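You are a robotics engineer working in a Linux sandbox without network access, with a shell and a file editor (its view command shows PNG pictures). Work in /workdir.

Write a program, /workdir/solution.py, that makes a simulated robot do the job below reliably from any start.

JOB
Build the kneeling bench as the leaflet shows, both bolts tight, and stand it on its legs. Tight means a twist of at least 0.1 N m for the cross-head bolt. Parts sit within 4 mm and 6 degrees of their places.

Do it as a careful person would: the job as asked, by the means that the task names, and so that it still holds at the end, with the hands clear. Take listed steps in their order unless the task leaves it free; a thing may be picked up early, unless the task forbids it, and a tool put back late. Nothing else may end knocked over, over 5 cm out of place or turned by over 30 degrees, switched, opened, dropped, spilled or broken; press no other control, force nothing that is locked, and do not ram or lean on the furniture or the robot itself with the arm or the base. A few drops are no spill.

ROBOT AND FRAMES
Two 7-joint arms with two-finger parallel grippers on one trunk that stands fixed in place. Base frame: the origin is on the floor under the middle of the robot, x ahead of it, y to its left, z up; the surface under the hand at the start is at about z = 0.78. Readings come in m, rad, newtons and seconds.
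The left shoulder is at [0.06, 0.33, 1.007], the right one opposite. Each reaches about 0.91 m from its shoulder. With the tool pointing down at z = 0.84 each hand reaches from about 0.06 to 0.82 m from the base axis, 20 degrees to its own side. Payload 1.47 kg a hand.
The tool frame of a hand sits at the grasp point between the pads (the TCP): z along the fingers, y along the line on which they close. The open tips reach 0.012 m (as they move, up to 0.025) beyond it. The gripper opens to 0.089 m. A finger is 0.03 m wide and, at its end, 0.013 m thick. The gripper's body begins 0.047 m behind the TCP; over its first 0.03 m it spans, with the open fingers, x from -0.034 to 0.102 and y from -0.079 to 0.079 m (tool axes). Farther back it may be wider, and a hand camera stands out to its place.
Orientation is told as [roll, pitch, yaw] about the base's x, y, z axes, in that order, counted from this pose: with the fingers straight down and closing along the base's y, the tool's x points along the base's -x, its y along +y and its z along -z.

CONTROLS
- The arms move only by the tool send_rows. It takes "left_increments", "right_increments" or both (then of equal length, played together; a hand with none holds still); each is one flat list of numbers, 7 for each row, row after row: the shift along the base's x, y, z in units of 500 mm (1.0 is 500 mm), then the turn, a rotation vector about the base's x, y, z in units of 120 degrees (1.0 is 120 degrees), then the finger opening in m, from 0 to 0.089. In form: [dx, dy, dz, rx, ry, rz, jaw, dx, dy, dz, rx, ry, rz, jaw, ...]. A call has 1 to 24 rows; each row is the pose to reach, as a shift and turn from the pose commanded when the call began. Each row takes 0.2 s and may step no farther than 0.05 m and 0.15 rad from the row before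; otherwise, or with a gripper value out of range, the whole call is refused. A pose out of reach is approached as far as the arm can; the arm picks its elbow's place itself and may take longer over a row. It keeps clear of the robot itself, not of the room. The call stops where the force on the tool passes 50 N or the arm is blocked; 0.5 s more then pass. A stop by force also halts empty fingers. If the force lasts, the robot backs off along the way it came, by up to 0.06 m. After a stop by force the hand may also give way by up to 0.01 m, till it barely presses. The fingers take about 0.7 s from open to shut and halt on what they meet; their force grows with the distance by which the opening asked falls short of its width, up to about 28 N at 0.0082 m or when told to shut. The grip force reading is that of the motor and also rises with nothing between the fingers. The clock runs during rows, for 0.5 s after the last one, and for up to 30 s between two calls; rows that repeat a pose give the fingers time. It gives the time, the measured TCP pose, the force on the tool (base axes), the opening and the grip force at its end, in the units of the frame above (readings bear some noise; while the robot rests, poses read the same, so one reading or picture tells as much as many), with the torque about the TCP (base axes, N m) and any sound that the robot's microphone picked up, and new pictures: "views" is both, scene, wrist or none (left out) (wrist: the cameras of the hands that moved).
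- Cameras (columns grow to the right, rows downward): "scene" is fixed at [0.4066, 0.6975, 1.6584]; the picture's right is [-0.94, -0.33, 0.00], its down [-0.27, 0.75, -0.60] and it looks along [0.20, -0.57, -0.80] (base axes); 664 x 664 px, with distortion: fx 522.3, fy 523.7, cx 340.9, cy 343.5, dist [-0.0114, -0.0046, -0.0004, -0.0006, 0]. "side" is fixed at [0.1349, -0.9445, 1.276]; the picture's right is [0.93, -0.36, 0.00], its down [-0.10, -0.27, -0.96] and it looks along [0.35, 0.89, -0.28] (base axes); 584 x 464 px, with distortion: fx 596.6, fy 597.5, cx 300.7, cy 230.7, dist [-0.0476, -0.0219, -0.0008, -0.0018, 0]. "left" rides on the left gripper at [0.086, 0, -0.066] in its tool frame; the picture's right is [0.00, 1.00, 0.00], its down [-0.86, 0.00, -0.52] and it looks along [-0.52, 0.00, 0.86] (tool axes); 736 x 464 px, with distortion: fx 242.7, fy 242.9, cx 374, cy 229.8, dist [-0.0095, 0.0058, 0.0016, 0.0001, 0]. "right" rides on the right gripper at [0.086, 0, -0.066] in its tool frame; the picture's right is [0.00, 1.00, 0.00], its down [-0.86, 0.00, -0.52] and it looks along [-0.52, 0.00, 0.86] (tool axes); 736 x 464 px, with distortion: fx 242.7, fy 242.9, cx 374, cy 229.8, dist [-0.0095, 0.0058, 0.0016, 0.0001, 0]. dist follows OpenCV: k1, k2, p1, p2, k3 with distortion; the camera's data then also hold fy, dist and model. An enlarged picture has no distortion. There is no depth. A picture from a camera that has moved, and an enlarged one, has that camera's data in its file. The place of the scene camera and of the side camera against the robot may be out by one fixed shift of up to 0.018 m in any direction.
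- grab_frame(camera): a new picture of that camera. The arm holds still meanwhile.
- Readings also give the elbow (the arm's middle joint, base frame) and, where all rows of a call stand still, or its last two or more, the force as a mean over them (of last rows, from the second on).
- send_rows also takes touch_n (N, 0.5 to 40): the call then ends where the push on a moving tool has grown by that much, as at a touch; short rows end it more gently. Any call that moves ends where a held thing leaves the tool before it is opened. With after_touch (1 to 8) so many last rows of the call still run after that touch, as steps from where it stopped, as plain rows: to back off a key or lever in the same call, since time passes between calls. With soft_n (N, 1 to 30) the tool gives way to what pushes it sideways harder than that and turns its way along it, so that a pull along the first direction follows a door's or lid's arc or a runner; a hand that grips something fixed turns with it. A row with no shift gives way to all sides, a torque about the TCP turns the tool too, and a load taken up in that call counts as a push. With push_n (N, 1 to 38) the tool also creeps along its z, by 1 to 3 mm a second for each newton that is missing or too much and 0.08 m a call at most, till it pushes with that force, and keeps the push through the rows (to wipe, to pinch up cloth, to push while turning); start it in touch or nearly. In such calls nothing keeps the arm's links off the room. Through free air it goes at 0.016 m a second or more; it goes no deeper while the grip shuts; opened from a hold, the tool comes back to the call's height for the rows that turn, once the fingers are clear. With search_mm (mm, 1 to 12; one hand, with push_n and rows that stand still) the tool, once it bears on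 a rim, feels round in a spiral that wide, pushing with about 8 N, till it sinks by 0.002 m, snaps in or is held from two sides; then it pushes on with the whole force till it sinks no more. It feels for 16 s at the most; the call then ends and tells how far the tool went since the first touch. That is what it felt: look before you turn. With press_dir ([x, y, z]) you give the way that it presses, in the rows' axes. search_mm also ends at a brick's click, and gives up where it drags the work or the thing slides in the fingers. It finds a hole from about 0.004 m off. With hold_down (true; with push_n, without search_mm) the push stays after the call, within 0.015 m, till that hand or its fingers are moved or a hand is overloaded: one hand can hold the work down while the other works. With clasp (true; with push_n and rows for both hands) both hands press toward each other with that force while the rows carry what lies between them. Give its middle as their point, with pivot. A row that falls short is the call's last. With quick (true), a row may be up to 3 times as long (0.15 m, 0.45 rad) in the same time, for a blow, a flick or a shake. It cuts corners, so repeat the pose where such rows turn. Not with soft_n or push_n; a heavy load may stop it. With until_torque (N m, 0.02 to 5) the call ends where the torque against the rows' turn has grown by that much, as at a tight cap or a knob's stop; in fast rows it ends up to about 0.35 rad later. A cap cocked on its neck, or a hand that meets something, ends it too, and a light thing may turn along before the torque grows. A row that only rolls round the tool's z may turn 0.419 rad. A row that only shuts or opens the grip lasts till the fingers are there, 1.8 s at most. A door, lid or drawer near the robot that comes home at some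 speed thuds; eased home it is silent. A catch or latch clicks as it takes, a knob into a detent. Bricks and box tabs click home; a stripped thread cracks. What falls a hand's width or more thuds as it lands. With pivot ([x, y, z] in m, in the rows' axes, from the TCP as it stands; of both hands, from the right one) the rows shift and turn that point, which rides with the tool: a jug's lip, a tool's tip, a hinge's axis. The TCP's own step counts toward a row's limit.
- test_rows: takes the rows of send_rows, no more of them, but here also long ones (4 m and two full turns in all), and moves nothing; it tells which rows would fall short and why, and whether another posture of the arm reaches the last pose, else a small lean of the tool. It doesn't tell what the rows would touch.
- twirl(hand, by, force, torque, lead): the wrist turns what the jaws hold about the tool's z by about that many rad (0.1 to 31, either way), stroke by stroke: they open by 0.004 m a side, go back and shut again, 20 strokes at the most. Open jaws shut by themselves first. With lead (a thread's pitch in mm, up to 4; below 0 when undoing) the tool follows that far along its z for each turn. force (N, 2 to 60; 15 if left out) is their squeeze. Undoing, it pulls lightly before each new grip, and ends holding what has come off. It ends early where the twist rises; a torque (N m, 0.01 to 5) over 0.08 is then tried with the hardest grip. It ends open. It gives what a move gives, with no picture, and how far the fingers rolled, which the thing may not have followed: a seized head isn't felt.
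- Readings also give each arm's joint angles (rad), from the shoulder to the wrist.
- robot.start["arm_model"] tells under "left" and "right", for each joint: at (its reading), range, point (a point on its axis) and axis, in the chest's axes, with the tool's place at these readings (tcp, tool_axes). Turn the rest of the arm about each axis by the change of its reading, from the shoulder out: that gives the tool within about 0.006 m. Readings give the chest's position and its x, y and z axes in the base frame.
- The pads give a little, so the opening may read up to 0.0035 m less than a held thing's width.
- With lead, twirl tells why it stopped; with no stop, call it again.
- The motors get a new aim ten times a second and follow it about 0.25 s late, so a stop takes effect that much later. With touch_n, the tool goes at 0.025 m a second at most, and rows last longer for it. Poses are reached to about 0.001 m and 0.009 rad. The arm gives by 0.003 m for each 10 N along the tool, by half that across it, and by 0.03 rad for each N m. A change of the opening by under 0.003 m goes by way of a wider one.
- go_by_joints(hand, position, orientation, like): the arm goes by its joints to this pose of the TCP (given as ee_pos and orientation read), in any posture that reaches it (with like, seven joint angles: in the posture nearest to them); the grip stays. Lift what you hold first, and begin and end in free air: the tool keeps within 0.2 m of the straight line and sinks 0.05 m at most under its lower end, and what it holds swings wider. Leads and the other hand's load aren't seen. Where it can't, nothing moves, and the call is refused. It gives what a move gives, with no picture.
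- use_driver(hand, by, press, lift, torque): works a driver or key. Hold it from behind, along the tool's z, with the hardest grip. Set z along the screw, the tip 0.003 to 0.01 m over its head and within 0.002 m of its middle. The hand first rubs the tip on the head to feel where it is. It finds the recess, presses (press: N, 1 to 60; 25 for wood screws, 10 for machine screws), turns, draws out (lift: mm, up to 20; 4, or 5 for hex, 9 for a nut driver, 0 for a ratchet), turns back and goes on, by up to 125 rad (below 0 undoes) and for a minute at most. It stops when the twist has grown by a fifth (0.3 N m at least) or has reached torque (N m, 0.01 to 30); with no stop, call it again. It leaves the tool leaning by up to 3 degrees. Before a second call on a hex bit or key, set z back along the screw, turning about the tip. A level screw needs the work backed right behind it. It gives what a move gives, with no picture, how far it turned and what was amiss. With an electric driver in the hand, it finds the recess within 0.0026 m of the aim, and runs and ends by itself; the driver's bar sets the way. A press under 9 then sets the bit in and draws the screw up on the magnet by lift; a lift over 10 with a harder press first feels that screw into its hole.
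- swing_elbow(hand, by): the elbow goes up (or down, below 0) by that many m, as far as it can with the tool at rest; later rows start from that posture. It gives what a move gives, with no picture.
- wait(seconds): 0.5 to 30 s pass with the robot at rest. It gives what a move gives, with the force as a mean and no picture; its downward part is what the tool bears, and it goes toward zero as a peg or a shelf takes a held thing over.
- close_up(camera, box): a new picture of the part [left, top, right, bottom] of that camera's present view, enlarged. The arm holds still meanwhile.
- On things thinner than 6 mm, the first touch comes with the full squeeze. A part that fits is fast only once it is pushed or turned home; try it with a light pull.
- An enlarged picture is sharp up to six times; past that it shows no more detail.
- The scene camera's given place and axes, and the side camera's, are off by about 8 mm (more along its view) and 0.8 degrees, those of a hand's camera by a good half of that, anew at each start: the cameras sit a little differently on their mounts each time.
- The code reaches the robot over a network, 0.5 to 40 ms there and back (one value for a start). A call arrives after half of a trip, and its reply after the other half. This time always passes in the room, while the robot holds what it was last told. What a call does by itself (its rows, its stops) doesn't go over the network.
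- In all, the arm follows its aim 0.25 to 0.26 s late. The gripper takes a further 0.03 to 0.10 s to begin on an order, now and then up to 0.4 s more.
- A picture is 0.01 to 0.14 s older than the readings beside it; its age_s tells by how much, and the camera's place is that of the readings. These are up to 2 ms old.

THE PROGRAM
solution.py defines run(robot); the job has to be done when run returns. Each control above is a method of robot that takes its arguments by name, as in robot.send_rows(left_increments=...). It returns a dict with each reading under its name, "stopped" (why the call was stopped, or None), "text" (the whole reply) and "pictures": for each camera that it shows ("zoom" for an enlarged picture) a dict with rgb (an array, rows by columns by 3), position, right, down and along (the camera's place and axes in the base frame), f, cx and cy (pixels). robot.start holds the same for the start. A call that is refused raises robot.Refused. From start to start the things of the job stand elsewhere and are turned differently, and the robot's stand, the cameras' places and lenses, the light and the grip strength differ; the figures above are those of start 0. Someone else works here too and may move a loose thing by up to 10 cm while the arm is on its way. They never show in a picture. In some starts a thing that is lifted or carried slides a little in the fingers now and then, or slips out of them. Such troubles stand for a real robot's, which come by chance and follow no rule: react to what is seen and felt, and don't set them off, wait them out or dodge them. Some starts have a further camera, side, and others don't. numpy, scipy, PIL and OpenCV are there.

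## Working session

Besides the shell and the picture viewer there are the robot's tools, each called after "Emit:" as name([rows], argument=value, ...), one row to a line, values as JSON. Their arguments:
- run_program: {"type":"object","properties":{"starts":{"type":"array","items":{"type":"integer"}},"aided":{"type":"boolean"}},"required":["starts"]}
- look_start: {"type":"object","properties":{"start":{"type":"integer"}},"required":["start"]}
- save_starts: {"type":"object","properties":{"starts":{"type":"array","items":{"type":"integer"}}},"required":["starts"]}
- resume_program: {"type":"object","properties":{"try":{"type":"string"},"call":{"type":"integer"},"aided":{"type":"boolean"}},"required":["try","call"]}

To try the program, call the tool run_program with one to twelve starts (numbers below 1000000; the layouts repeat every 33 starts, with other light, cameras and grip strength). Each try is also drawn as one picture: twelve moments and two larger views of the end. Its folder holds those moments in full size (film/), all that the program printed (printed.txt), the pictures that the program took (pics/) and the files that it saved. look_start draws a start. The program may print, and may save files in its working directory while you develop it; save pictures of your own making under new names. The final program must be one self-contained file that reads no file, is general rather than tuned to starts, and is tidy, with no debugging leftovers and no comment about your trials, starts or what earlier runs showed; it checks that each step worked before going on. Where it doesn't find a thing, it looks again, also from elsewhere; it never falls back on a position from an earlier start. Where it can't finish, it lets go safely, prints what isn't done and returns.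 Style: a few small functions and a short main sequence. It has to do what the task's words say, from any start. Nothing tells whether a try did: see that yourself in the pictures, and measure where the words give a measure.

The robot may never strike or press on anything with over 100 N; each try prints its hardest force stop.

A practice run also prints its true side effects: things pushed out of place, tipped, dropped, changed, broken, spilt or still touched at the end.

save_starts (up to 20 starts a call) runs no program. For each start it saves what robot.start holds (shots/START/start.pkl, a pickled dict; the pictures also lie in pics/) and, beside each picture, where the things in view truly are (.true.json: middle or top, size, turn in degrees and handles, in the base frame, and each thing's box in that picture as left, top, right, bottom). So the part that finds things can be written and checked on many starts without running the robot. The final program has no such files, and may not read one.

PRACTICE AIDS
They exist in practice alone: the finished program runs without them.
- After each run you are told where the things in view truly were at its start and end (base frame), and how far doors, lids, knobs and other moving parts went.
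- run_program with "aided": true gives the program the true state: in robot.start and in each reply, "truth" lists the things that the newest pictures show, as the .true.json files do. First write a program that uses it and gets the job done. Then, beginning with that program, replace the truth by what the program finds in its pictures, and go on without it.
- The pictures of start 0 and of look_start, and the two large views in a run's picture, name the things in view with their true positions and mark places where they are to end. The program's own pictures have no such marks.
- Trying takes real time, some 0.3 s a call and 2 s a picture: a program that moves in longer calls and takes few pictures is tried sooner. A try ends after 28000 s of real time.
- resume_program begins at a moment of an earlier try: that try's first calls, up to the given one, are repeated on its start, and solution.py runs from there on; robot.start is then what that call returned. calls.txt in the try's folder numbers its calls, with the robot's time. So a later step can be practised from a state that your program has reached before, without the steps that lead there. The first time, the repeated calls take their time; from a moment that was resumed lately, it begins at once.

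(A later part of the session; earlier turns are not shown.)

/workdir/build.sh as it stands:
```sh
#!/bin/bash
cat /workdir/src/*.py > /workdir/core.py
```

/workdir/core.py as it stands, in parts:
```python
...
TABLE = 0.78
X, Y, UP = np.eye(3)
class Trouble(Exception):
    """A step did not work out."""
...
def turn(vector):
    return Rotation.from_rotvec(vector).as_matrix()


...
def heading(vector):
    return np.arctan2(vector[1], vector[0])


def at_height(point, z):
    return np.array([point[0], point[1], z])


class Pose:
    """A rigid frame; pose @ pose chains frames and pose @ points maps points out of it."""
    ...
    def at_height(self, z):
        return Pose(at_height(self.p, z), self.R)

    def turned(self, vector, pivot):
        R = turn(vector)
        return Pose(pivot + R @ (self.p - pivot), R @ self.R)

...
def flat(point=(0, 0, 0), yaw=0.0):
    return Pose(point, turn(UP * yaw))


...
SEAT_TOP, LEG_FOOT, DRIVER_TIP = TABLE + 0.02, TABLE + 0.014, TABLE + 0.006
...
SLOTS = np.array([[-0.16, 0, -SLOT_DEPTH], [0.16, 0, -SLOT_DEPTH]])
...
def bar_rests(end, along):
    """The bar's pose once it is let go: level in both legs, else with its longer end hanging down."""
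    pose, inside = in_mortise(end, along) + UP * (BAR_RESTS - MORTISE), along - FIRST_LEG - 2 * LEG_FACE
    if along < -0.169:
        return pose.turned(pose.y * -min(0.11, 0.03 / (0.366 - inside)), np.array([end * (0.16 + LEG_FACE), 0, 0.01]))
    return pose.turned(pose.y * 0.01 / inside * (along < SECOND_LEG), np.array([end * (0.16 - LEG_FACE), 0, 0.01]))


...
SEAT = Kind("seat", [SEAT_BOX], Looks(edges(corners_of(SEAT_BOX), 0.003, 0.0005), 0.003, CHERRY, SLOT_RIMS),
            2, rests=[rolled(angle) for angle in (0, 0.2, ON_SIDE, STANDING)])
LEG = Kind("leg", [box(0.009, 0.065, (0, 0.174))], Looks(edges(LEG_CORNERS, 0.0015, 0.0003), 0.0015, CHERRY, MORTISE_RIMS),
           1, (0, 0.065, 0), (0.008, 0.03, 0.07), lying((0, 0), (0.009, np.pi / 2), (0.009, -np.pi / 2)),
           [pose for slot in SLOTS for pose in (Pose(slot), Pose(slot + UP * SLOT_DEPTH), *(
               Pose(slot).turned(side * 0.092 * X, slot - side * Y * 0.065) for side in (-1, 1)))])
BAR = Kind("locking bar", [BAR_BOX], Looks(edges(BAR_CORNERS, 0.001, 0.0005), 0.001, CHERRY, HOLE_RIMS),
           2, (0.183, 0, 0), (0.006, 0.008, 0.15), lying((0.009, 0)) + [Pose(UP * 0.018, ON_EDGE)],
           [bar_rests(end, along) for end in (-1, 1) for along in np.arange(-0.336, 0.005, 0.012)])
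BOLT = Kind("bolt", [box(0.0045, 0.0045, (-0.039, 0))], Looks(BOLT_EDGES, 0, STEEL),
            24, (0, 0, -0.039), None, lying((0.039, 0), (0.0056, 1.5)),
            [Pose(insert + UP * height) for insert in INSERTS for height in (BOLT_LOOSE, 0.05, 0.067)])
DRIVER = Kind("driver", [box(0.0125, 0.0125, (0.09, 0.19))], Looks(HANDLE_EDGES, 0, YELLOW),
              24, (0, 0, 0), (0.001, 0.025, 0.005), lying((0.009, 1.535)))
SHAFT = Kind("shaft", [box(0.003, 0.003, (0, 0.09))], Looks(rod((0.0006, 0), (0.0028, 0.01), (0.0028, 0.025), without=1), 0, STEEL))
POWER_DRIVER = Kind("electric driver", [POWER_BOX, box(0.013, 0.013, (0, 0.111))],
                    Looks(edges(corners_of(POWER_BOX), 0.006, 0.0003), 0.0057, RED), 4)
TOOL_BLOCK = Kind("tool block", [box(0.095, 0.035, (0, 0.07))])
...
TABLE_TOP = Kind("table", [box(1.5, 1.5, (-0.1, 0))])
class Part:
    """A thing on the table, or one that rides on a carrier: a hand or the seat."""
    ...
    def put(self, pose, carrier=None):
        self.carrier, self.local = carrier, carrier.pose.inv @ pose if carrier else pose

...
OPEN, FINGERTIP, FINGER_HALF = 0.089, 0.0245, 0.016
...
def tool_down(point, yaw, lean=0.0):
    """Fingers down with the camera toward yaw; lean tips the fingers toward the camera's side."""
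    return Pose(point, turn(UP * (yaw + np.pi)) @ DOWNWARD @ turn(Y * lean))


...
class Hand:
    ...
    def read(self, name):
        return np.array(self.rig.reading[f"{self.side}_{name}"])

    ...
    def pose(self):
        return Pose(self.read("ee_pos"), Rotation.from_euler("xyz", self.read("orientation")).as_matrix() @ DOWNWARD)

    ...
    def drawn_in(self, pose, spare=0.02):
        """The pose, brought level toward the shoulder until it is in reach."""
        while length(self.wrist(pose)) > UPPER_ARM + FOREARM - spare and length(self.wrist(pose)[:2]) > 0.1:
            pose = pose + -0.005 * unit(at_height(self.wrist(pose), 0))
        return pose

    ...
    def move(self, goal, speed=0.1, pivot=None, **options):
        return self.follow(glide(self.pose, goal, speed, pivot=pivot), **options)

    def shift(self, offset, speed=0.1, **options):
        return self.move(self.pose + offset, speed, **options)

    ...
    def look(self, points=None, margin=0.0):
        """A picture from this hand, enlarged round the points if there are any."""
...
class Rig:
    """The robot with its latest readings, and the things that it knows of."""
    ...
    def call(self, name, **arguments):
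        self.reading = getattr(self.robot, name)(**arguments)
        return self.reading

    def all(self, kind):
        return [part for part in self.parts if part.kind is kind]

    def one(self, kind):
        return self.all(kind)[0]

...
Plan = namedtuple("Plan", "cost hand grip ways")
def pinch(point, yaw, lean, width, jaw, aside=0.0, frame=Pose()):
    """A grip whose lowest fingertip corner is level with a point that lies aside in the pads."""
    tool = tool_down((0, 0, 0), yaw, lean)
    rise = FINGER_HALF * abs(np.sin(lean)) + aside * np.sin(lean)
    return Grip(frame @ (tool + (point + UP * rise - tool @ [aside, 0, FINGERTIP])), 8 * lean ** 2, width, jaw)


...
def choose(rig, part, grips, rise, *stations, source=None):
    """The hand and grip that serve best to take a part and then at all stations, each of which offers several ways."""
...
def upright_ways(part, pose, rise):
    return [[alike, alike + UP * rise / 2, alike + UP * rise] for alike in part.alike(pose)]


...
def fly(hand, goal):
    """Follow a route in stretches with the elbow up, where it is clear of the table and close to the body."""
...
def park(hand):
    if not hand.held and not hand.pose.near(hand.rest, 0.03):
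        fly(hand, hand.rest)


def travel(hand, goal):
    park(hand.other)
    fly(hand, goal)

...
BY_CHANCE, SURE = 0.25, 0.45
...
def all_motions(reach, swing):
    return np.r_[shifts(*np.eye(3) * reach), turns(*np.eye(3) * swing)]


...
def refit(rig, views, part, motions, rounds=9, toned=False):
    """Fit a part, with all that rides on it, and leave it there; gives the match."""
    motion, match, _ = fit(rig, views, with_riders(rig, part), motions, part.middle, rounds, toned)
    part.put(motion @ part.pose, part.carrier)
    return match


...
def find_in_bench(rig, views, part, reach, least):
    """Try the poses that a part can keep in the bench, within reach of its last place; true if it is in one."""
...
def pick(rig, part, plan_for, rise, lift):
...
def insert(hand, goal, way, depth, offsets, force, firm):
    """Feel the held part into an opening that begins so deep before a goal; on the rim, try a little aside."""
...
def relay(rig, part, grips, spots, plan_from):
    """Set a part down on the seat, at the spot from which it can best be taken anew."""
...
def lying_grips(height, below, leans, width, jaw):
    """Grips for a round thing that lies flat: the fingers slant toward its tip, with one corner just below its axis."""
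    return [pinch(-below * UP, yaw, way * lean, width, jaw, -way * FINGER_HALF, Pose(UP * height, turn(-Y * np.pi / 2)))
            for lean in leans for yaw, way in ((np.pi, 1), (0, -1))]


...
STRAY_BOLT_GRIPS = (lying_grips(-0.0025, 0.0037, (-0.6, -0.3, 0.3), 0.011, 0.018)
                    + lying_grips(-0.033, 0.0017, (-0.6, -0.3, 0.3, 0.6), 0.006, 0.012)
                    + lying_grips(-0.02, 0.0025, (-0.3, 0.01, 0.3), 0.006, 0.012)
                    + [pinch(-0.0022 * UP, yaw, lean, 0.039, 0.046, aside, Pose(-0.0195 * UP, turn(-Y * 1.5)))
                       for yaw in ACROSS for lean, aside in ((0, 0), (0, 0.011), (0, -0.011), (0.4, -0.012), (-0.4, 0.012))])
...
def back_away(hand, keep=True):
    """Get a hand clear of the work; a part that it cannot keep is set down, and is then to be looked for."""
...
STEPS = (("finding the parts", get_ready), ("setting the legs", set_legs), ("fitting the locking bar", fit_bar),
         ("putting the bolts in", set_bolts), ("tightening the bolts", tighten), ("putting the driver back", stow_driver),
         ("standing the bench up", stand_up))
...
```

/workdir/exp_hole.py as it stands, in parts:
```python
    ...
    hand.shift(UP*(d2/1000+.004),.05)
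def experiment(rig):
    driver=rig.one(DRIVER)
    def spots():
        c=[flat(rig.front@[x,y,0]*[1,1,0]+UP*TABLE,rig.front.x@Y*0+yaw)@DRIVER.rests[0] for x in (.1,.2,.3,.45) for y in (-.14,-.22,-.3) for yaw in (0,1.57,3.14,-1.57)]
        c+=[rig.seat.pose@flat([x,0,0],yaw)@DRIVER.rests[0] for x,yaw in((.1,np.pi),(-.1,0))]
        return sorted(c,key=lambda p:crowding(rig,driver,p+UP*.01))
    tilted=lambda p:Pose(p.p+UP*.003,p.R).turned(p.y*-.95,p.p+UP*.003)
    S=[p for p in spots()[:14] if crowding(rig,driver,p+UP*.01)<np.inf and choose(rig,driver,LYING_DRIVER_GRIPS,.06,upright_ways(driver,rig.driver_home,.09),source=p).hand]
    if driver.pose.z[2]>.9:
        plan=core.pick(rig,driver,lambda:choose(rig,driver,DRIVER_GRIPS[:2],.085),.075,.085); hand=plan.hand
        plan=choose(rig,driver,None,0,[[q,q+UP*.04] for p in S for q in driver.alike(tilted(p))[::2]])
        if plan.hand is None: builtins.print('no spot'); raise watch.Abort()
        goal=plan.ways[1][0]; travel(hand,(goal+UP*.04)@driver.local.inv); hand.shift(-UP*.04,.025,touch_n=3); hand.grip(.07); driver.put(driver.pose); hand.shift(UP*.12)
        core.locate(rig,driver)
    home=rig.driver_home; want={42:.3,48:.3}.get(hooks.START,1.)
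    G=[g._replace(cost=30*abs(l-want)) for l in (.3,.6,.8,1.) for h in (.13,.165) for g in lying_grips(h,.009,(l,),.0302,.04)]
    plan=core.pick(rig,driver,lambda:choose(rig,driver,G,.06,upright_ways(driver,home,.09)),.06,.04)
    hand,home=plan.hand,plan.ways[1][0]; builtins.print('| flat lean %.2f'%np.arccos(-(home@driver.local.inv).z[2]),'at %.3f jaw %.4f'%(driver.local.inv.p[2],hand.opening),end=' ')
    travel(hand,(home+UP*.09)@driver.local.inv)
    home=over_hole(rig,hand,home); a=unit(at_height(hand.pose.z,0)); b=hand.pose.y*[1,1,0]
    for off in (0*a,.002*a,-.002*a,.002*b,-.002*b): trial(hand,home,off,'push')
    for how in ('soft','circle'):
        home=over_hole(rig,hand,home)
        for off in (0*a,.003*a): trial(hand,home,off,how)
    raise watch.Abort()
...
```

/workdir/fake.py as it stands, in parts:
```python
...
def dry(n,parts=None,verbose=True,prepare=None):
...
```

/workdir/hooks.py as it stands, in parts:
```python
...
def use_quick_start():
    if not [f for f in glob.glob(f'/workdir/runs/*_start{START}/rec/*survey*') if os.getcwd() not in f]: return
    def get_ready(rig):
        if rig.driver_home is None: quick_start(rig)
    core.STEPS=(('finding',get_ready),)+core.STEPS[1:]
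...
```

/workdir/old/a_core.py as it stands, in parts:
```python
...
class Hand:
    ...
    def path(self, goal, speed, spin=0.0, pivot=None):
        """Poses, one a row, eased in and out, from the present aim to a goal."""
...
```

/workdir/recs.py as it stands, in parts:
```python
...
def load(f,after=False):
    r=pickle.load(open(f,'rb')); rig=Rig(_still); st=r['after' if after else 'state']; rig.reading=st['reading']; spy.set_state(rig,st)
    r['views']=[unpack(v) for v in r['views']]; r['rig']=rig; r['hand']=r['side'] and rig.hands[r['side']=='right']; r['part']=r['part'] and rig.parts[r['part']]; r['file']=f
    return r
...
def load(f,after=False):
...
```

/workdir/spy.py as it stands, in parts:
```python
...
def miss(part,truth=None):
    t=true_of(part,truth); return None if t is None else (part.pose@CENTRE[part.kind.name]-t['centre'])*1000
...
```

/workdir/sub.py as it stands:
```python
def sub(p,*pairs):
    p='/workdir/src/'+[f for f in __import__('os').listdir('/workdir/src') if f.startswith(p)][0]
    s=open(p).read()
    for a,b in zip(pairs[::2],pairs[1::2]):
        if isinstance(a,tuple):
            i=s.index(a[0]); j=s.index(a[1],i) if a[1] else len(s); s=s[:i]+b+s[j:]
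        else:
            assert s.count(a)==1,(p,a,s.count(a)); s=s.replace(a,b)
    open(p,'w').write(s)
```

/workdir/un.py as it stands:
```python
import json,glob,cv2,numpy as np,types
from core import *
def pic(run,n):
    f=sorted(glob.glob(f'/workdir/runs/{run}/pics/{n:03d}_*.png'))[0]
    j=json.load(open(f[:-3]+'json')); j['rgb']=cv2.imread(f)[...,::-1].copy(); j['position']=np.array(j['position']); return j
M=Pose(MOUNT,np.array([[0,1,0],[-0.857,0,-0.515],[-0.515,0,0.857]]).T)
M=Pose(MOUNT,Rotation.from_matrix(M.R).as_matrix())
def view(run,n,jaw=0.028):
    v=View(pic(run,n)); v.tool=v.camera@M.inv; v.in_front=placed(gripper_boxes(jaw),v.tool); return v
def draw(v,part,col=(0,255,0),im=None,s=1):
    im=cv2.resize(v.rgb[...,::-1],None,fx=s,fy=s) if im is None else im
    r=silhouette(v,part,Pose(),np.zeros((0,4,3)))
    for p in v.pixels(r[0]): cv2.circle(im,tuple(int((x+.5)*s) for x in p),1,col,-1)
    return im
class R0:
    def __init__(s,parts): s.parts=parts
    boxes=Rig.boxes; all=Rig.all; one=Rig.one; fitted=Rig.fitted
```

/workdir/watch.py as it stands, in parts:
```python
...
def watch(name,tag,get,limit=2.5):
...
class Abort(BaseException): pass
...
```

View /workdir/pics/m.png

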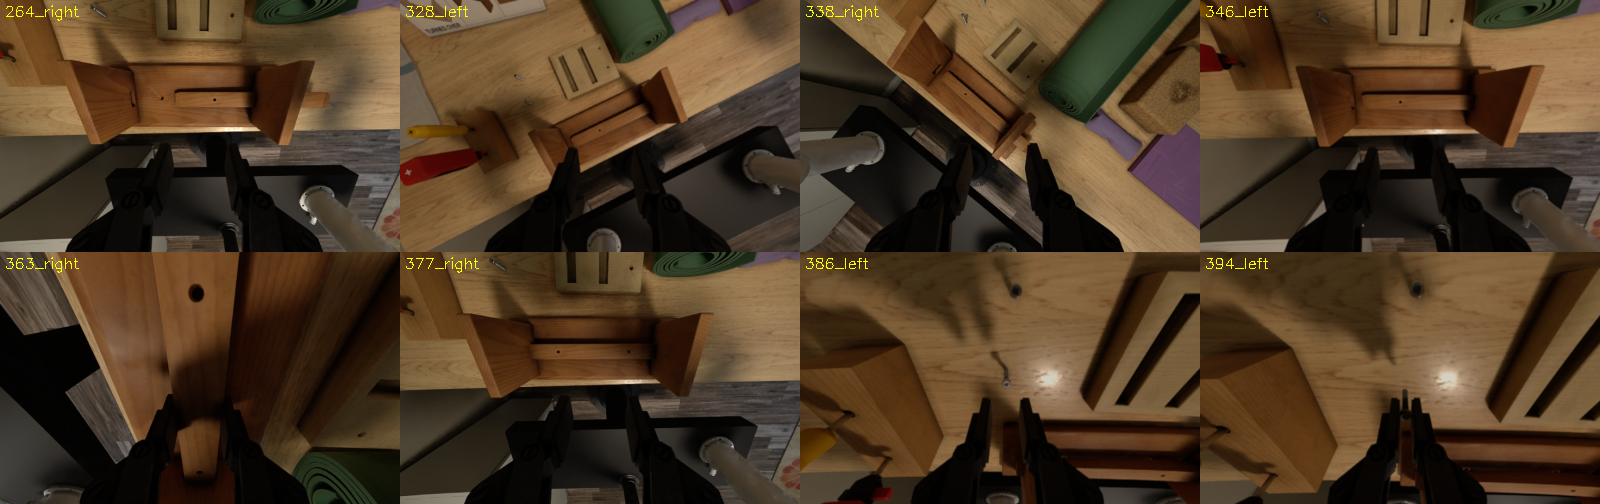

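```bash
cd /workdir; sed -n '/^def route/,/^def travel/p' src/d_plan.py; cat > solution.py <<'E'
def run(robot):
    print(robot.start['text'][:1500])
    m=robot.start.get('arm_model')
    if m: print([j['range'] for j in (m['right']['joints'] if isinstance(m['right'],dict) and 'joints' in m['right'] else m['right'])])
E
python - <<'E'
import pickle
m=pickle.load(open('/workdir/shots/0/start.pkl','rb'))['arm_model']['right']; print(str(m)[:900])
E
```

```text
def route(hand, goal):
    """Poses that take a hand to a goal, in reach and clear of all things, with its load over the table."""
    rig, start = hand.rig, hand.pose
    load, obstacles = rig.riders(hand), hand.obstacles(hand)

    def room(pose):
        carried = placed(load, pose)
        free = gaps(np.concatenate([hand.boxes(pose, hand.jaw), carried]), obstacles)
        if not len(load):
            return free
        return np.r_[free, gaps(carried, TRUNK), 0.07 - (rig.front.inv @ carried[0, 0])[1]]

    if len(load):
        hanging = placed(load, start)
        floor = CARRY + start.p[2] - (hanging[:, 0, 2] - np.abs(hanging[:, 1:, 2]).sum(1)).min()
    else:
        floor = TRAVEL if length((goal.p - start.p)[:2]) > 0.12 else max(start.p[2], goal.p[2])
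    at_ends = np.minimum(room(start), room(goal)) - 0.002
    spin, speed = hand.spin_to(goal), 0.12 if len(load) else 0.22
    swing = turn_vector(goal.R @ (turn(UP * spin) @ start.R).T)
    for margin, (rise, side, shares) in itertools.product((0.018, 0.008), detours()):
        over, onto = (hand.drawn_in(end.at_height(max(end.p[2], floor + rise)), 0.004) for end in (start, goal))
        middle = [hand.drawn_in(Pose((over.p + onto.p) / 2 + side, turn(share * swing) @ turn(UP * share * spin) @ start.R))
                  for share in shares]
        stops, spins = [start, over, *middle, onto, goal], spin * np.diff([0, 0, *shares, 1, 1])
        poses = [pose for a, b, part in zip(stops, stops[1:], spins) if not a.near(b, 1e-4)
                 for pose in glide(a, b, speed, part)]
        mixed = [pose for k in (3, 1, 5, 0, 2, 4) for pose in poses[k::6]]
        if all(hand.spare_reach(pose) > 0 and np.all(room(pose) >= np.minimum(margin, at_ends)) for pose in mixed):
            return poses
    raise Trouble(f"no free way for the {hand.side} hand")


def fly(hand, goal):
    """Follow a route in stretches with the elbow up, where it is clear of the table and close to the body."""
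    poses = route(hand, goal)
    summit = len(poses) - np.argmax([round(pose.p[2], 3) for pose in poses[::-1]] or [0])
    stops = sorted({*np.linspace(0, summit, summit // 11 + 2).astype(int), len(poses)})
    for start, end in zip(stops, stops[1:]):
        hand.raise_elbow()
        hand.follow(poses[start:end])


def park(hand):
    if not hand.held and not hand.pose.near(hand.rest, 0.03):
        fly(hand, hand.rest)


def travel(hand, goal):
{'at': [0.8142, -0.25569, -0.14382, 1.93313, -0.03665, 1.46154, -2.46231], 'range': [[-3.05433, 3.05433], [-2.02458, 2.05949], [-3.05433, 3.05433], [-0.05236, 3.15905], [-3.05433, 3.05433], [-1.65806, 3.10669], [-3.05433, 3.05433]], 'point': [[0.06, -0.33, 0.0], [0.06, -0.33, 0.0], [0.0091, -0.3839, 0.2835], [0.0491, -0.3525, 0.2966], [0.3224, -0.1356, 0.3363], [0.3224, -0.1356, 0.3363], [0.3816, -0.0878, 0.2393]], 'axis': [[0.0, 0.0, 1.0], [-0.7272, 0.6865, 0.0], [-0.1736, -0.1839, 0.9675], [-0.6245, 0.7802, 0.0362], [0.7736, 0.6243, -0.1089], [-0.628, 0.7782, -0.0001], [0.0002, 0.0, -1.0]], 'slides': [False, False, False, False, False, False, False], 'tcp': [0.3816, -0.0878, 0.0895], 'tool_axes': [[-1.0, 0.0003, -0.0002], [0.0003, 1.0, 0.0], [0.0002, 0.0, -1.0]]}
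```

Emit:
resume_program(try="059_start360", call=250)

```text
start 360: the program crashed; ended at 377 s after 0 calls; force stops 0; side effects: none; picture: runs/061_start360/film.png
truly, at the start (base frame, m): bench seat middle [0.454, 0.117, 0.79], turned -91.0 degrees; bench leg middle [0.67, 0.156, 0.881], turned -93.0 degrees; bench leg middle [0.666, 0.086, 0.881], turned 87.0 degrees; locking bar middle [0.666, 0.402, 0.789], turned 2.0 degrees; cross-head bolt middle [0.645, 0.32, 0.799], turned 113.0 degrees; cross-head bolt middle [0.738, 0.313, 0.799], turned -57.0 degrees; electric cross screwdriver middle [0.544, 0.481, 0.939], turned 2.0 degrees; way bar (green end pushed in: it drives in; red: o middle [0.544, 0.477, 0.888], slid to 0.005 (shut -0.005, open 0.005); electric cross screwdriver shaft middle [0.544, 0.482, 0.835], turned to 0.0 degrees (shut 0.0, open 360.0); cross screwdriver middle [0.628, 0.485, 0.881], turned 2.0 degrees; tool block middle [0.587, 0.484, 0.815], turned 2.0 degrees; leg holder middle [0.667, 0.096, 0.795], turned -93.0 degrees
truly, at the end (base frame, m): bench seat middle [0.452, 0.117, 0.79], turned -91.0 degrees; bench leg middle [0.454, 0.277, 0.875], turned -91.0 degrees; bench leg middle [0.444, -0.043, 0.881], turned -91.0 degrees; locking bar middle [0.666, 0.402, 0.789], turned 2.0 degrees; cross-head bolt middle [0.645, 0.32, 0.799], turned 113.0 degrees; cross-head bolt middle [0.738, 0.313, 0.799], turned -57.0 degrees; leg holder middle [0.667, 0.096, 0.795], turned -93.0 degrees; electric cross screwdriver middle [0.544, 0.481, 0.939], turned 2.0 degrees; way bar (green end pushed in: it drives in; red: o middle [0.544, 0.477, 0.888], slid to 0.005 (shut -0.005, open 0.005); electric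 cross screwdriver shaft middle [0.544, 0.482, 0.835], turned to 0.0 degrees (shut 0.0, open 360.0); tool block middle [0.587, 0.484, 0.815], turned 2.0 degrees; left prop table drawer middle [0.722, 0.338, 0.663], slid to 0.0 (shut 0.0, open 0.705); cross screwdriver middle [0.628, 0.485, 0.881], turned 2.0 degrees
truly, parts that move: way bar (green end pushed in: it drives in; red: o slides from -5 (shut) to 5 (open) mm: 5 at the start, 5 to 5 on the way, 5 at the end; electric cross screwdriver shaft turns from 0 (shut) to 360 (open) degrees: 0 at the start, 0 to 0 on the way, 0 at the end; left prop table drawer slides from 0 (shut) to 705 (open) mm: 0 at the start, 0 to 0 on the way, 0 at the end
time_s: 377.3
left_ee_pos: [0.2982, 0.5502, 1.1652]
left_orientation: [-0.001, 0.045, -2.145]
left_force: [0.6, 0.0, -0.3]
left_moment: [0.0, -0.02, 0.01]
left_opening: 0.0456
left_grip_force: 0.0
left_joint angles: [-1.136, -0.52, 0.264, 1.941, 0.124, 1.66, 0.106]
left_elbow: [0.0296, 0.2331, 1.2836]
right_ee_pos: [0.457, 0.1118, 0.8785]
right_orientation: [0.009, 0.01, -1.602]
right_force: [-0.2, 0.4, 0.1]
right_moment: [0.0, 0.01, 0.02]
right_opening: 0.0463
right_grip_force: 0.1
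right_joint angles: [3.061, -1.204, -1.618, 1.559, -1.21, 1.52, -0.077]
right_elbow: [0.3374, -0.3002, 1.1103]
right hand out of reach, approached as far as the arm can: row 13 (row 13: joint 1 at its end (1 is at the shoulder); short by 0.005 m and 0.0 rad)
right joints allow a turn about the tool's z of: [3.142, -2.967]
chest position: [0.0, 0.0001, 1.007]
chest axes: [[1.0, 0.0, 0.0], [0.0, 1.0, 0.0], [0.0, 0.0, 1.0]]
Traceback (most recent call last):
  File "solution.py", line 4, in run
    if m: print([j['range'] for j in (m['right']['joints'] if isinstance(m['right'],dict) and 'joints' in m['right'] else m['right'])])
                 ~^^^^^^^^^
TypeError: string indices must be integers, not 'str'
```

```bash
cd /workdir; python - <<'E'
from sub import sub
sub('c','''            if stopped or not count:
''','''            if stopped or not (count or ("joint 1 at its end" in reply["text"] and self.lower_elbow())):
''',
'''    def grip(self, jaw):''','''    def lower_elbow(self):
        """Ease the shoulder off its end stop; true if the elbow has sunk and is still well above the work."""
        height = self.read("elbow")[2]
        if height > 1.06:
            self.rig.call("swing_elbow", hand=self.side, by=-0.03)
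        return self.read("elbow")[2] < height - 0.01

    def grip(self, jaw):''')
sub('h','range(10)','range(14)')
sub('f','''def locate(rig, part, views=()):''','''def stands_in_block(rig, views, part):
    """Whether the part is the driver and stands, perhaps aslant, in its hole; if so it is left there."""
    before = part.pose
    if part.kind is DRIVER:
        part.put(rig.driver_home)
        if refit(rig, views, part, all_motions(0.012, 0.07), 10, toned=True) > SURE:
            return True
    part.put(before, part.carrier)
    return False


def locate(rig, part, views=()):''',
'''    if not (part.kind.nests and find_in_bench(rig, views, part, 0.1, SURE + 0.08)):
''','''    if not (stands_in_block(rig, views, part) or (part.kind.nests and find_in_bench(rig, views, part, 0.1, SURE + 0.08))):
''')
sub('g','''STRAY_BOLT_GRIPS = (lying_grips(-0.0025, 0.0037, (-0.6, -0.3, 0.3), 0.011, 0.018)
                    + lying_grips(-0.033, 0.0017, (-0.6, -0.3, 0.3, 0.6), 0.006, 0.012)
                    + lying_grips(-0.02, 0.0025, (-0.3, 0.01, 0.3), 0.006, 0.012)
                    + [pinch(-0.0022 * UP, yaw, lean, 0.039, 0.046, aside, Pose(-0.0195 * UP, turn(-Y * 1.5)))
                       for yaw in ACROSS for lean, aside in ((0, 0), (0, 0.011), (0, -0.011), (0.4, -0.012), (-0.4, 0.012))])
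''','''STRAY_BOLT_GRIPS = (
    stray_grips(-0.0025, 0, ((0, 0), (0, 0.012), (0, -0.012), (0.3, -0.012), (-0.3, 0.012), (0.6, -0.013), (-0.6, 0.013)),
                0.011, 0.018)
    + stray_grips(-0.024, 0, ((0, 0), (0, -0.01), (0.2, -0.014), (0.4, -0.016)), 0.006, 0.012)
    + stray_grips(-0.037, 0, ((-0.2, 0.012), (-0.4, 0.015)), 0.006, 0.012)
    + stray_grips(-0.0195, np.pi / 2, ((0, 0), (0, 0.011), (0, -0.011), (0.4, -0.012), (-0.4, 0.012)), 0.039, 0.046))
''',
'''BOLT_GRIPS = [pinch(-0.0075''','''def stray_grips(along, yaw, ways, width, jaw):
    """Grips that come down almost to the ground round a point along a lying bolt; a way is a lean and a place in the pads."""
    level = BOLT.rests[1].inv @ Pose(at_height(BOLT.rests[1] @ (along * UP), 0))
    return [pinch(0.0018 * UP, yaw + np.pi * (side > 0), side * lean, width, jaw, side * aside, level)
            for lean, aside in ways for side in (-1, 1)]


BOLT_GRIPS = [pinch(-0.0075''')
E
./build.sh; cat > t_x.py <<'E'
from un import *
np.set_printoptions(precision=4,suppress=True)
R=BOLT.rests[1]; print('head',R.p,'tip',R@BOLT.lead)
for g in STRAY_BOLT_GRIPS[::2]:
    T=R@g.pose; print(g.width,'corners',(T@[-.016,0,FINGERTIP])[[0,1,2]],(T@[.016,0,FINGERTIP]),'z',T.z.round(2))
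run='059_start351'
V=[view(run,n,.044) for n in (617,618)]+[view(run,n,.089) for n in (622,623,626,627)]
for off in ((0,0),(-.035,.007),(.06,0),(0,.06),(0,-.06),(.05,-.1),(.03,-.03)):
  out=[]
  for vs in (V,V[2:],V[:2]):
    d=Part(DRIVER,flat([.473+off[0],.495+off[1],DRIVER_TIP])); sh=Part(SHAFT,d.pose); sh.put(d.pose,d)
    rig=R0([Part(TABLE_TOP,flat(UP*TABLE)),d,sh,Part(POWER_DRIVER,flat([.391,.512,DRIVER_TIP],np.radians(-12))),Part(TOOL_BLOCK,flat([.432,.504,TABLE],np.radians(-12)))])
    out.append(round(float(refit(rig,vs,d,all_motions(.012,.07),10,True)),2))
  print(off,out)
E
OMP_NUM_THREADS=1 python t_x.py; cat > solution.py <<'E'
import sys; sys.path.insert(0,'/workdir')
from core import *
def run(robot):
    start=dict(robot.start); start['pictures']={c:robot.grab_frame(camera=c)['pictures'][c] for c in('left','right')}
    class R:
        def __getattr__(s,n):
            def f(**k):
                r=getattr(robot,n)(**k); print(n[:5],k.get('by',''),np.round(r['right_joint angles'][:3],2),np.round(r['right_elbow'][2],2),np.round(r['right_ee_pos'],2),'OUT' if 'out of reach' in r['text'] else ''); return r
            return f
    r=R(); r.start=start; rig=Rig(r); h=rig.hands[1]
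    rig.parts.append(Part(SEAT,flat([.452,.117,.8],np.radians(89))))
    for s in SLOTS: rig.parts.append(Part(LEG,rig.seat.pose@Pose(s)))
    rig.front=b=rig.seat.pose
    tool = tool_down(b @ [0.02 * h.sign, 0.03, 0.27], heading(-b.y), 0.25)
    fly(h,h.drawn_in(tool)); park(h); fly(h,h.drawn_in(tool))
E
```

```text
head [0.     0.     0.0056] tip [-0.0389  0.      0.0028]
0.011 corners [-0.0185  0.      0.0018] [ 0.0135 -0.      0.0018] z [ 0.  0. -1.]
0.011 corners [-0.0065  0.      0.0018] [ 0.0255 -0.      0.0018] z [ 0.  0. -1.]
0.011 corners [-0.0305  0.      0.0018] [ 0.0015 -0.      0.0018] z [ 0.  0. -1.]
0.011 corners [-0.0292  0.      0.0113] [ 0.0013 -0.      0.0018] z [-0.3   0.   -0.96]
0.011 corners [-0.0063  0.      0.0018] [ 0.0243 -0.      0.0113] z [ 0.3  -0.   -0.96]
0.011 corners [-0.0264  0.      0.0199] [-0.     -0.      0.0018] z [-0.56  0.   -0.83]
0.011 corners [-0.005   0.      0.0018] [ 0.0214 -0.      0.0199] z [ 0.56 -0.   -0.83]
0.006 corners [-0.0399  0.      0.0018] [-0.0079 -0.      0.0018] z [ 0.  0. -1.]
0.006 corners [-0.0499  0.      0.0018] [-0.0179 -0.      0.0018] z [ 0.  0. -1.]
0.006 corners [-0.0533  0.      0.0082] [-0.022  -0.      0.0018] z [-0.2   0.   -0.98]
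0.006 corners [-0.0534  0.      0.0143] [-0.0239  0.      0.0018] z [-0.39  0.   -0.92]
0.006 corners [-0.0408  0.      0.0018] [-0.0095 -0.      0.0082] z [ 0.2  -0.   -0.98]
0.006 corners [-0.0378  0.      0.0018] [-0.0084 -0.      0.0143] z [ 0.39 -0.   -0.92]
0.039 corners [-0.0195 -0.016   0.0018] [-0.0195  0.016   0.0018] z [ 0.  0. -1.]
0.039 corners [-0.0195 -0.005   0.0018] [-0.0195  0.027   0.0018] z [ 0.  0. -1.]
0.039 corners [-0.0195 -0.027   0.0018] [-0.0195  0.005   0.0018] z [ 0.  0. -1.]
0.039 corners [-0.0195 -0.0258  0.0143] [-0.0195  0.0037  0.0018] z [-0.   -0.39 -0.92]
0.039 corners [-0.0195 -0.0037  0.0018] [-0.0195  0.0258  0.0143] z [ 0.    0.39 -0.92]
(0, 0) [0.54, 0.53, 0.58]
(-0.035, 0.007) [0.19, 0.21, 0.35]
(0.06, 0) [0.17, 0.16, 0.18]
(0, 0.06) [0.18, 0.18, 0.11]
(0, -0.06) [0.13, 0.12, 0.14]
(0.05, -0.1) [0.12, 0.11, 0.12]
(0.03, -0.03) [0.19, 0.16, 0.35]
```

Emit:
resume_program(try="059_start360", call=250)

```text
start 360: the program crashed; ended at 384 s after 10 calls; force stops 0; side effects: none; picture: runs/062_start360/film.png
truly, at the start (base frame, m): bench seat middle [0.454, 0.117, 0.79], turned -91.0 degrees; bench leg middle [0.67, 0.156, 0.881], turned -93.0 degrees; bench leg middle [0.666, 0.086, 0.881], turned 87.0 degrees; locking bar middle [0.666, 0.402, 0.789], turned 2.0 degrees; cross-head bolt middle [0.645, 0.32, 0.799], turned 113.0 degrees; cross-head bolt middle [0.738, 0.313, 0.799], turned -57.0 degrees; electric cross screwdriver middle [0.544, 0.481, 0.939], turned 2.0 degrees; way bar (green end pushed in: it drives in; red: o middle [0.544, 0.477, 0.888], slid to 0.005 (shut -0.005, open 0.005); electric cross screwdriver shaft middle [0.544, 0.482, 0.835], turned to 0.0 degrees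 (shut 0.0, open 360.0); cross screwdriver middle [0.628, 0.485, 0.881], turned 2.0 degrees; tool block middle [0.587, 0.484, 0.815], turned 2.0 degrees; leg holder middle [0.667, 0.096, 0.795], turned -93.0 degrees
truly, at the end (base frame, m): bench seat middle [0.452, 0.117, 0.79], turned -91.0 degrees; bench leg middle [0.454, 0.277, 0.875], turned -91.0 degrees; bench leg middle [0.444, -0.043, 0.881], turned -91.0 degrees; locking bar middle [0.666, 0.402, 0.789], turned 2.0 degrees; cross-head bolt middle [0.645, 0.32, 0.799], turned 113.0 degrees; cross-head bolt middle [0.738, 0.313, 0.799], turned -57.0 degrees; leg holder middle [0.667, 0.096, 0.795], turned -93.0 degrees; electric cross screwdriver middle [0.544, 0.481, 0.939], turned 2.0 degrees; way bar (green end pushed in: it drives in; red: o middle [0.544, 0.477, 0.888], slid to 0.005 (shut -0.005, open 0.005); electric cross screwdriver shaft middle [0.544, 0.482, 0.835], turned to 0.0 degrees (shut 0.0, open 360.0); tool block middle [0.587, 0.484, 0.815], turned 2.0 degrees; cross screwdriver middle [0.628, 0.485, 0.881], turned 2.0 degrees; left prop table drawer middle [0.722, 0.338, 0.663], slid to 0.0 (shut 0.0, open 0.705)
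truly, parts that move: way bar (green end pushed in: it drives in; red: o slides from -5 (shut) to 5 (open) mm: 5 at the start, 5 to 5 on the way, 5 at the end; electric cross screwdriver shaft turns from 0 (shut) to 360 (open) degrees: 0 at the start, 0 to 0 on the way, 0 at the end; left prop table drawer slides from 0 (shut) to 705 (open) mm: 0 at the start, 0 to 0 on the way, 0 at the end
swing 0.1305495074122342 [ 3.06 -1.2  -1.62] 1.11 [0.46 0.11 0.88] OUT
send_  [ 3.06 -1.14 -1.62] 1.13 [0.46 0.11 0.9 ] OUT
swing -0.03 [ 3.06 -1.22 -1.55] 1.11 [0.46 0.11 0.9 ] 
send_  [ 3.06 -1.14 -1.62] 1.13 [0.46 0.11 0.9 ] OUT
swing -0.03 [ 3.06 -1.22 -1.55] 1.11 [0.46 0.11 0.9 ] 
send_  [ 3.06 -1.22 -1.56] 1.1 [0.46 0.11 0.89] OUT
send_  [ 3.06 -1.22 -1.56] 1.11 [0.46 0.11 0.9 ] OUT
swing -0.03 [ 3.06 -1.22 -1.56] 1.11 [0.46 0.11 0.9 ] OUT
Traceback (most recent call last):
  File "solution.py", line 15, in run
    fly(h,h.drawn_in(tool)); park(h); fly(h,h.drawn_in(tool))
    ~~~^^^^^^^^^^^^^^^^^^^^
  File "/workdir/core.py", line 664, in fly
    hand.follow(poses[start:end])
    ~~~~~~~~~~~^^^^^^^^^^^^^^^^^^
  File "/workdir/core.py", line 458, in follow
    raise Trouble(f"the {self.side} arm stopped: {stopped or 'out of reach'}")
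core.Trouble: the right arm stopped: out of reach
```

```bash
cd /workdir; python - <<'E'
from sub import sub
sub('c','''            if stopped or not (count or ("joint 1 at its end" in reply["text"] and self.lower_elbow())):
''','''            if stopped or not count:
''',
'''    def lower_elbow(self):
        """Ease the shoulder off its end stop; true if the elbow has sunk and is still well above the work."""
        height = self.read("elbow")[2]
        if height > 1.06:
            self.rig.call("swing_elbow", hand=self.side, by=-0.03)
        return self.read("elbow")[2] < height - 0.01

''','')
E
./build.sh; cat > exp_stray.py <<'E'
import sys; sys.path.insert(0,"/workdir")
import watch, core, hooks, spy, builtins
from spy import *
from spy import run
watch.LIMIT[:]=[1,600]
hooks.use_quick_start()
def experiment(rig):
    seat=rig.seat; spot=seat.pose@flat([0,-.03,.039])
    b=min(rig.all(BOLT),key=lambda b:choose(rig,b,BOLT_GRIPS,.05,upright_ways(b,spot,.05)).cost)
    plan=core.pick(rig,b,lambda:choose(rig,b,BOLT_GRIPS,.05,upright_ways(b,spot,.05)),.05,.03); h=plan.hand
    G=plan.ways[1][0]+UP*.01; travel(h,G@b.local.inv); h.move(G.turned(h.pose.y*.45,G@BOLT.lead)@b.local.inv); h.shift(-UP*.007); h.grip(.03); b.put(b.pose); h.shift(UP*.06)
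    core.locate(rig,b)
    order={42:(7,11,0,9,13),44:(8,12,1,10,16),48:(9,7,3,11,14),41:(11,8,4,12,5)}[hooks.START]
    spots=[flat([0, y, 0], yaw) @ BOLT.rests[1] + 0.02 * flat(yaw=yaw).x for y in (0.03, -0.03) for yaw in (0, np.pi)]
    for k in order:
        try:
            core.relay(rig,b,STRAY_BOLT_GRIPS[2*k:2*k+2],spots,lambda s:Plan(0,None,None,None))
            min(rig.hands,key=lambda h:h.pose.p[2]).look(); builtins.print(k,'ok',miss(b).round(0),end='; ')
        except Trouble as e:
            builtins.print(k,str(e)[-45:],[round(h.opening,4) for h in rig.hands],end='; ')
            for h in rig.hands: core.back_away(h,keep=False)
            core.locate(rig,b)
    raise watch.Abort()
core.STEPS=(core.STEPS[0],('experiment',experiment))
E
cp exp_stray.py solution.py; cat > t_x.py <<'E'
import fake,core,sys,numpy as np
from core import *
from multiprocessing import Pool
OLD=(lying_grips(-0.0025, 0.0037, (-0.6, -0.3, 0.3), 0.011, 0.018)+ lying_grips(-0.033, 0.0017, (-0.6, -0.3, 0.3, 0.6), 0.006, 0.012)+ lying_grips(-0.02, 0.0025, (-0.3, 0.01, 0.3), 0.006, 0.012)
  + [pinch(-0.0022 * UP, yaw, lean, 0.039, 0.046, aside, Pose(-0.0195 * UP, turn(-Y * 1.5))) for yaw in ACROSS for lean, aside in ((0, 0), (0, 0.011), (0, -0.011), (0.4, -0.012), (-0.4, 0.012))])
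def prepare(rig):
    s=rig.seat; rnd=np.random.default_rng(1)
    for l,slot in zip(rig.all(LEG),SLOTS): l.put(s.pose@Pose(slot),s)
    rig.one(BAR).put(s.pose@bar_rests(-1,0),s); b=rig.all(BOLT)[0]; o=n=0; used={}; bad=[]
    cases=[(-.091,-.042,2.705)]+[(rnd.uniform(-.125,.125),rnd.choice([-1,1])*rnd.uniform(.025,.07),rnd.uniform(0,6.3)) for _ in range(39)]
    for x,y,yaw in cases:
        P=s.pose@flat([0,0,0],yaw)@BOLT.rests[1]; b.put(P+at_height(s.pose@[x,y,0]-P@(-.0195*UP),0))
        o+=choose(rig,b,OLD,.06).hand is not None; p=choose(rig,b,STRAY_BOLT_GRIPS,.06); n+=p.hand is not None
        if p.hand: k=[g is p.grip for g in STRAY_BOLT_GRIPS].index(True)//2; used[k]=used.get(k,0)+1
        else: bad.append((round(x,2),round(float(y),3),round(yaw%np.pi,1)))
    print('old',o,'new',n,used,bad); raise Trouble('x')
fake.dry(32,verbose=0,prepare=prepare)
E
OMP_NUM_THREADS=1 python t_x.py
```

```text
old 27 new 36 {8: 7, 1: 7, 17: 6, 10: 2, 16: 4, 3: 1, 7: 2, 11: 3, 12: 3, 0: 1} [(0.0, 0.031, 2.8), (-0.05, -0.031, 2.5), (0.08, 0.034, 0.5), (-0.06, 0.025, 0.9)]
```

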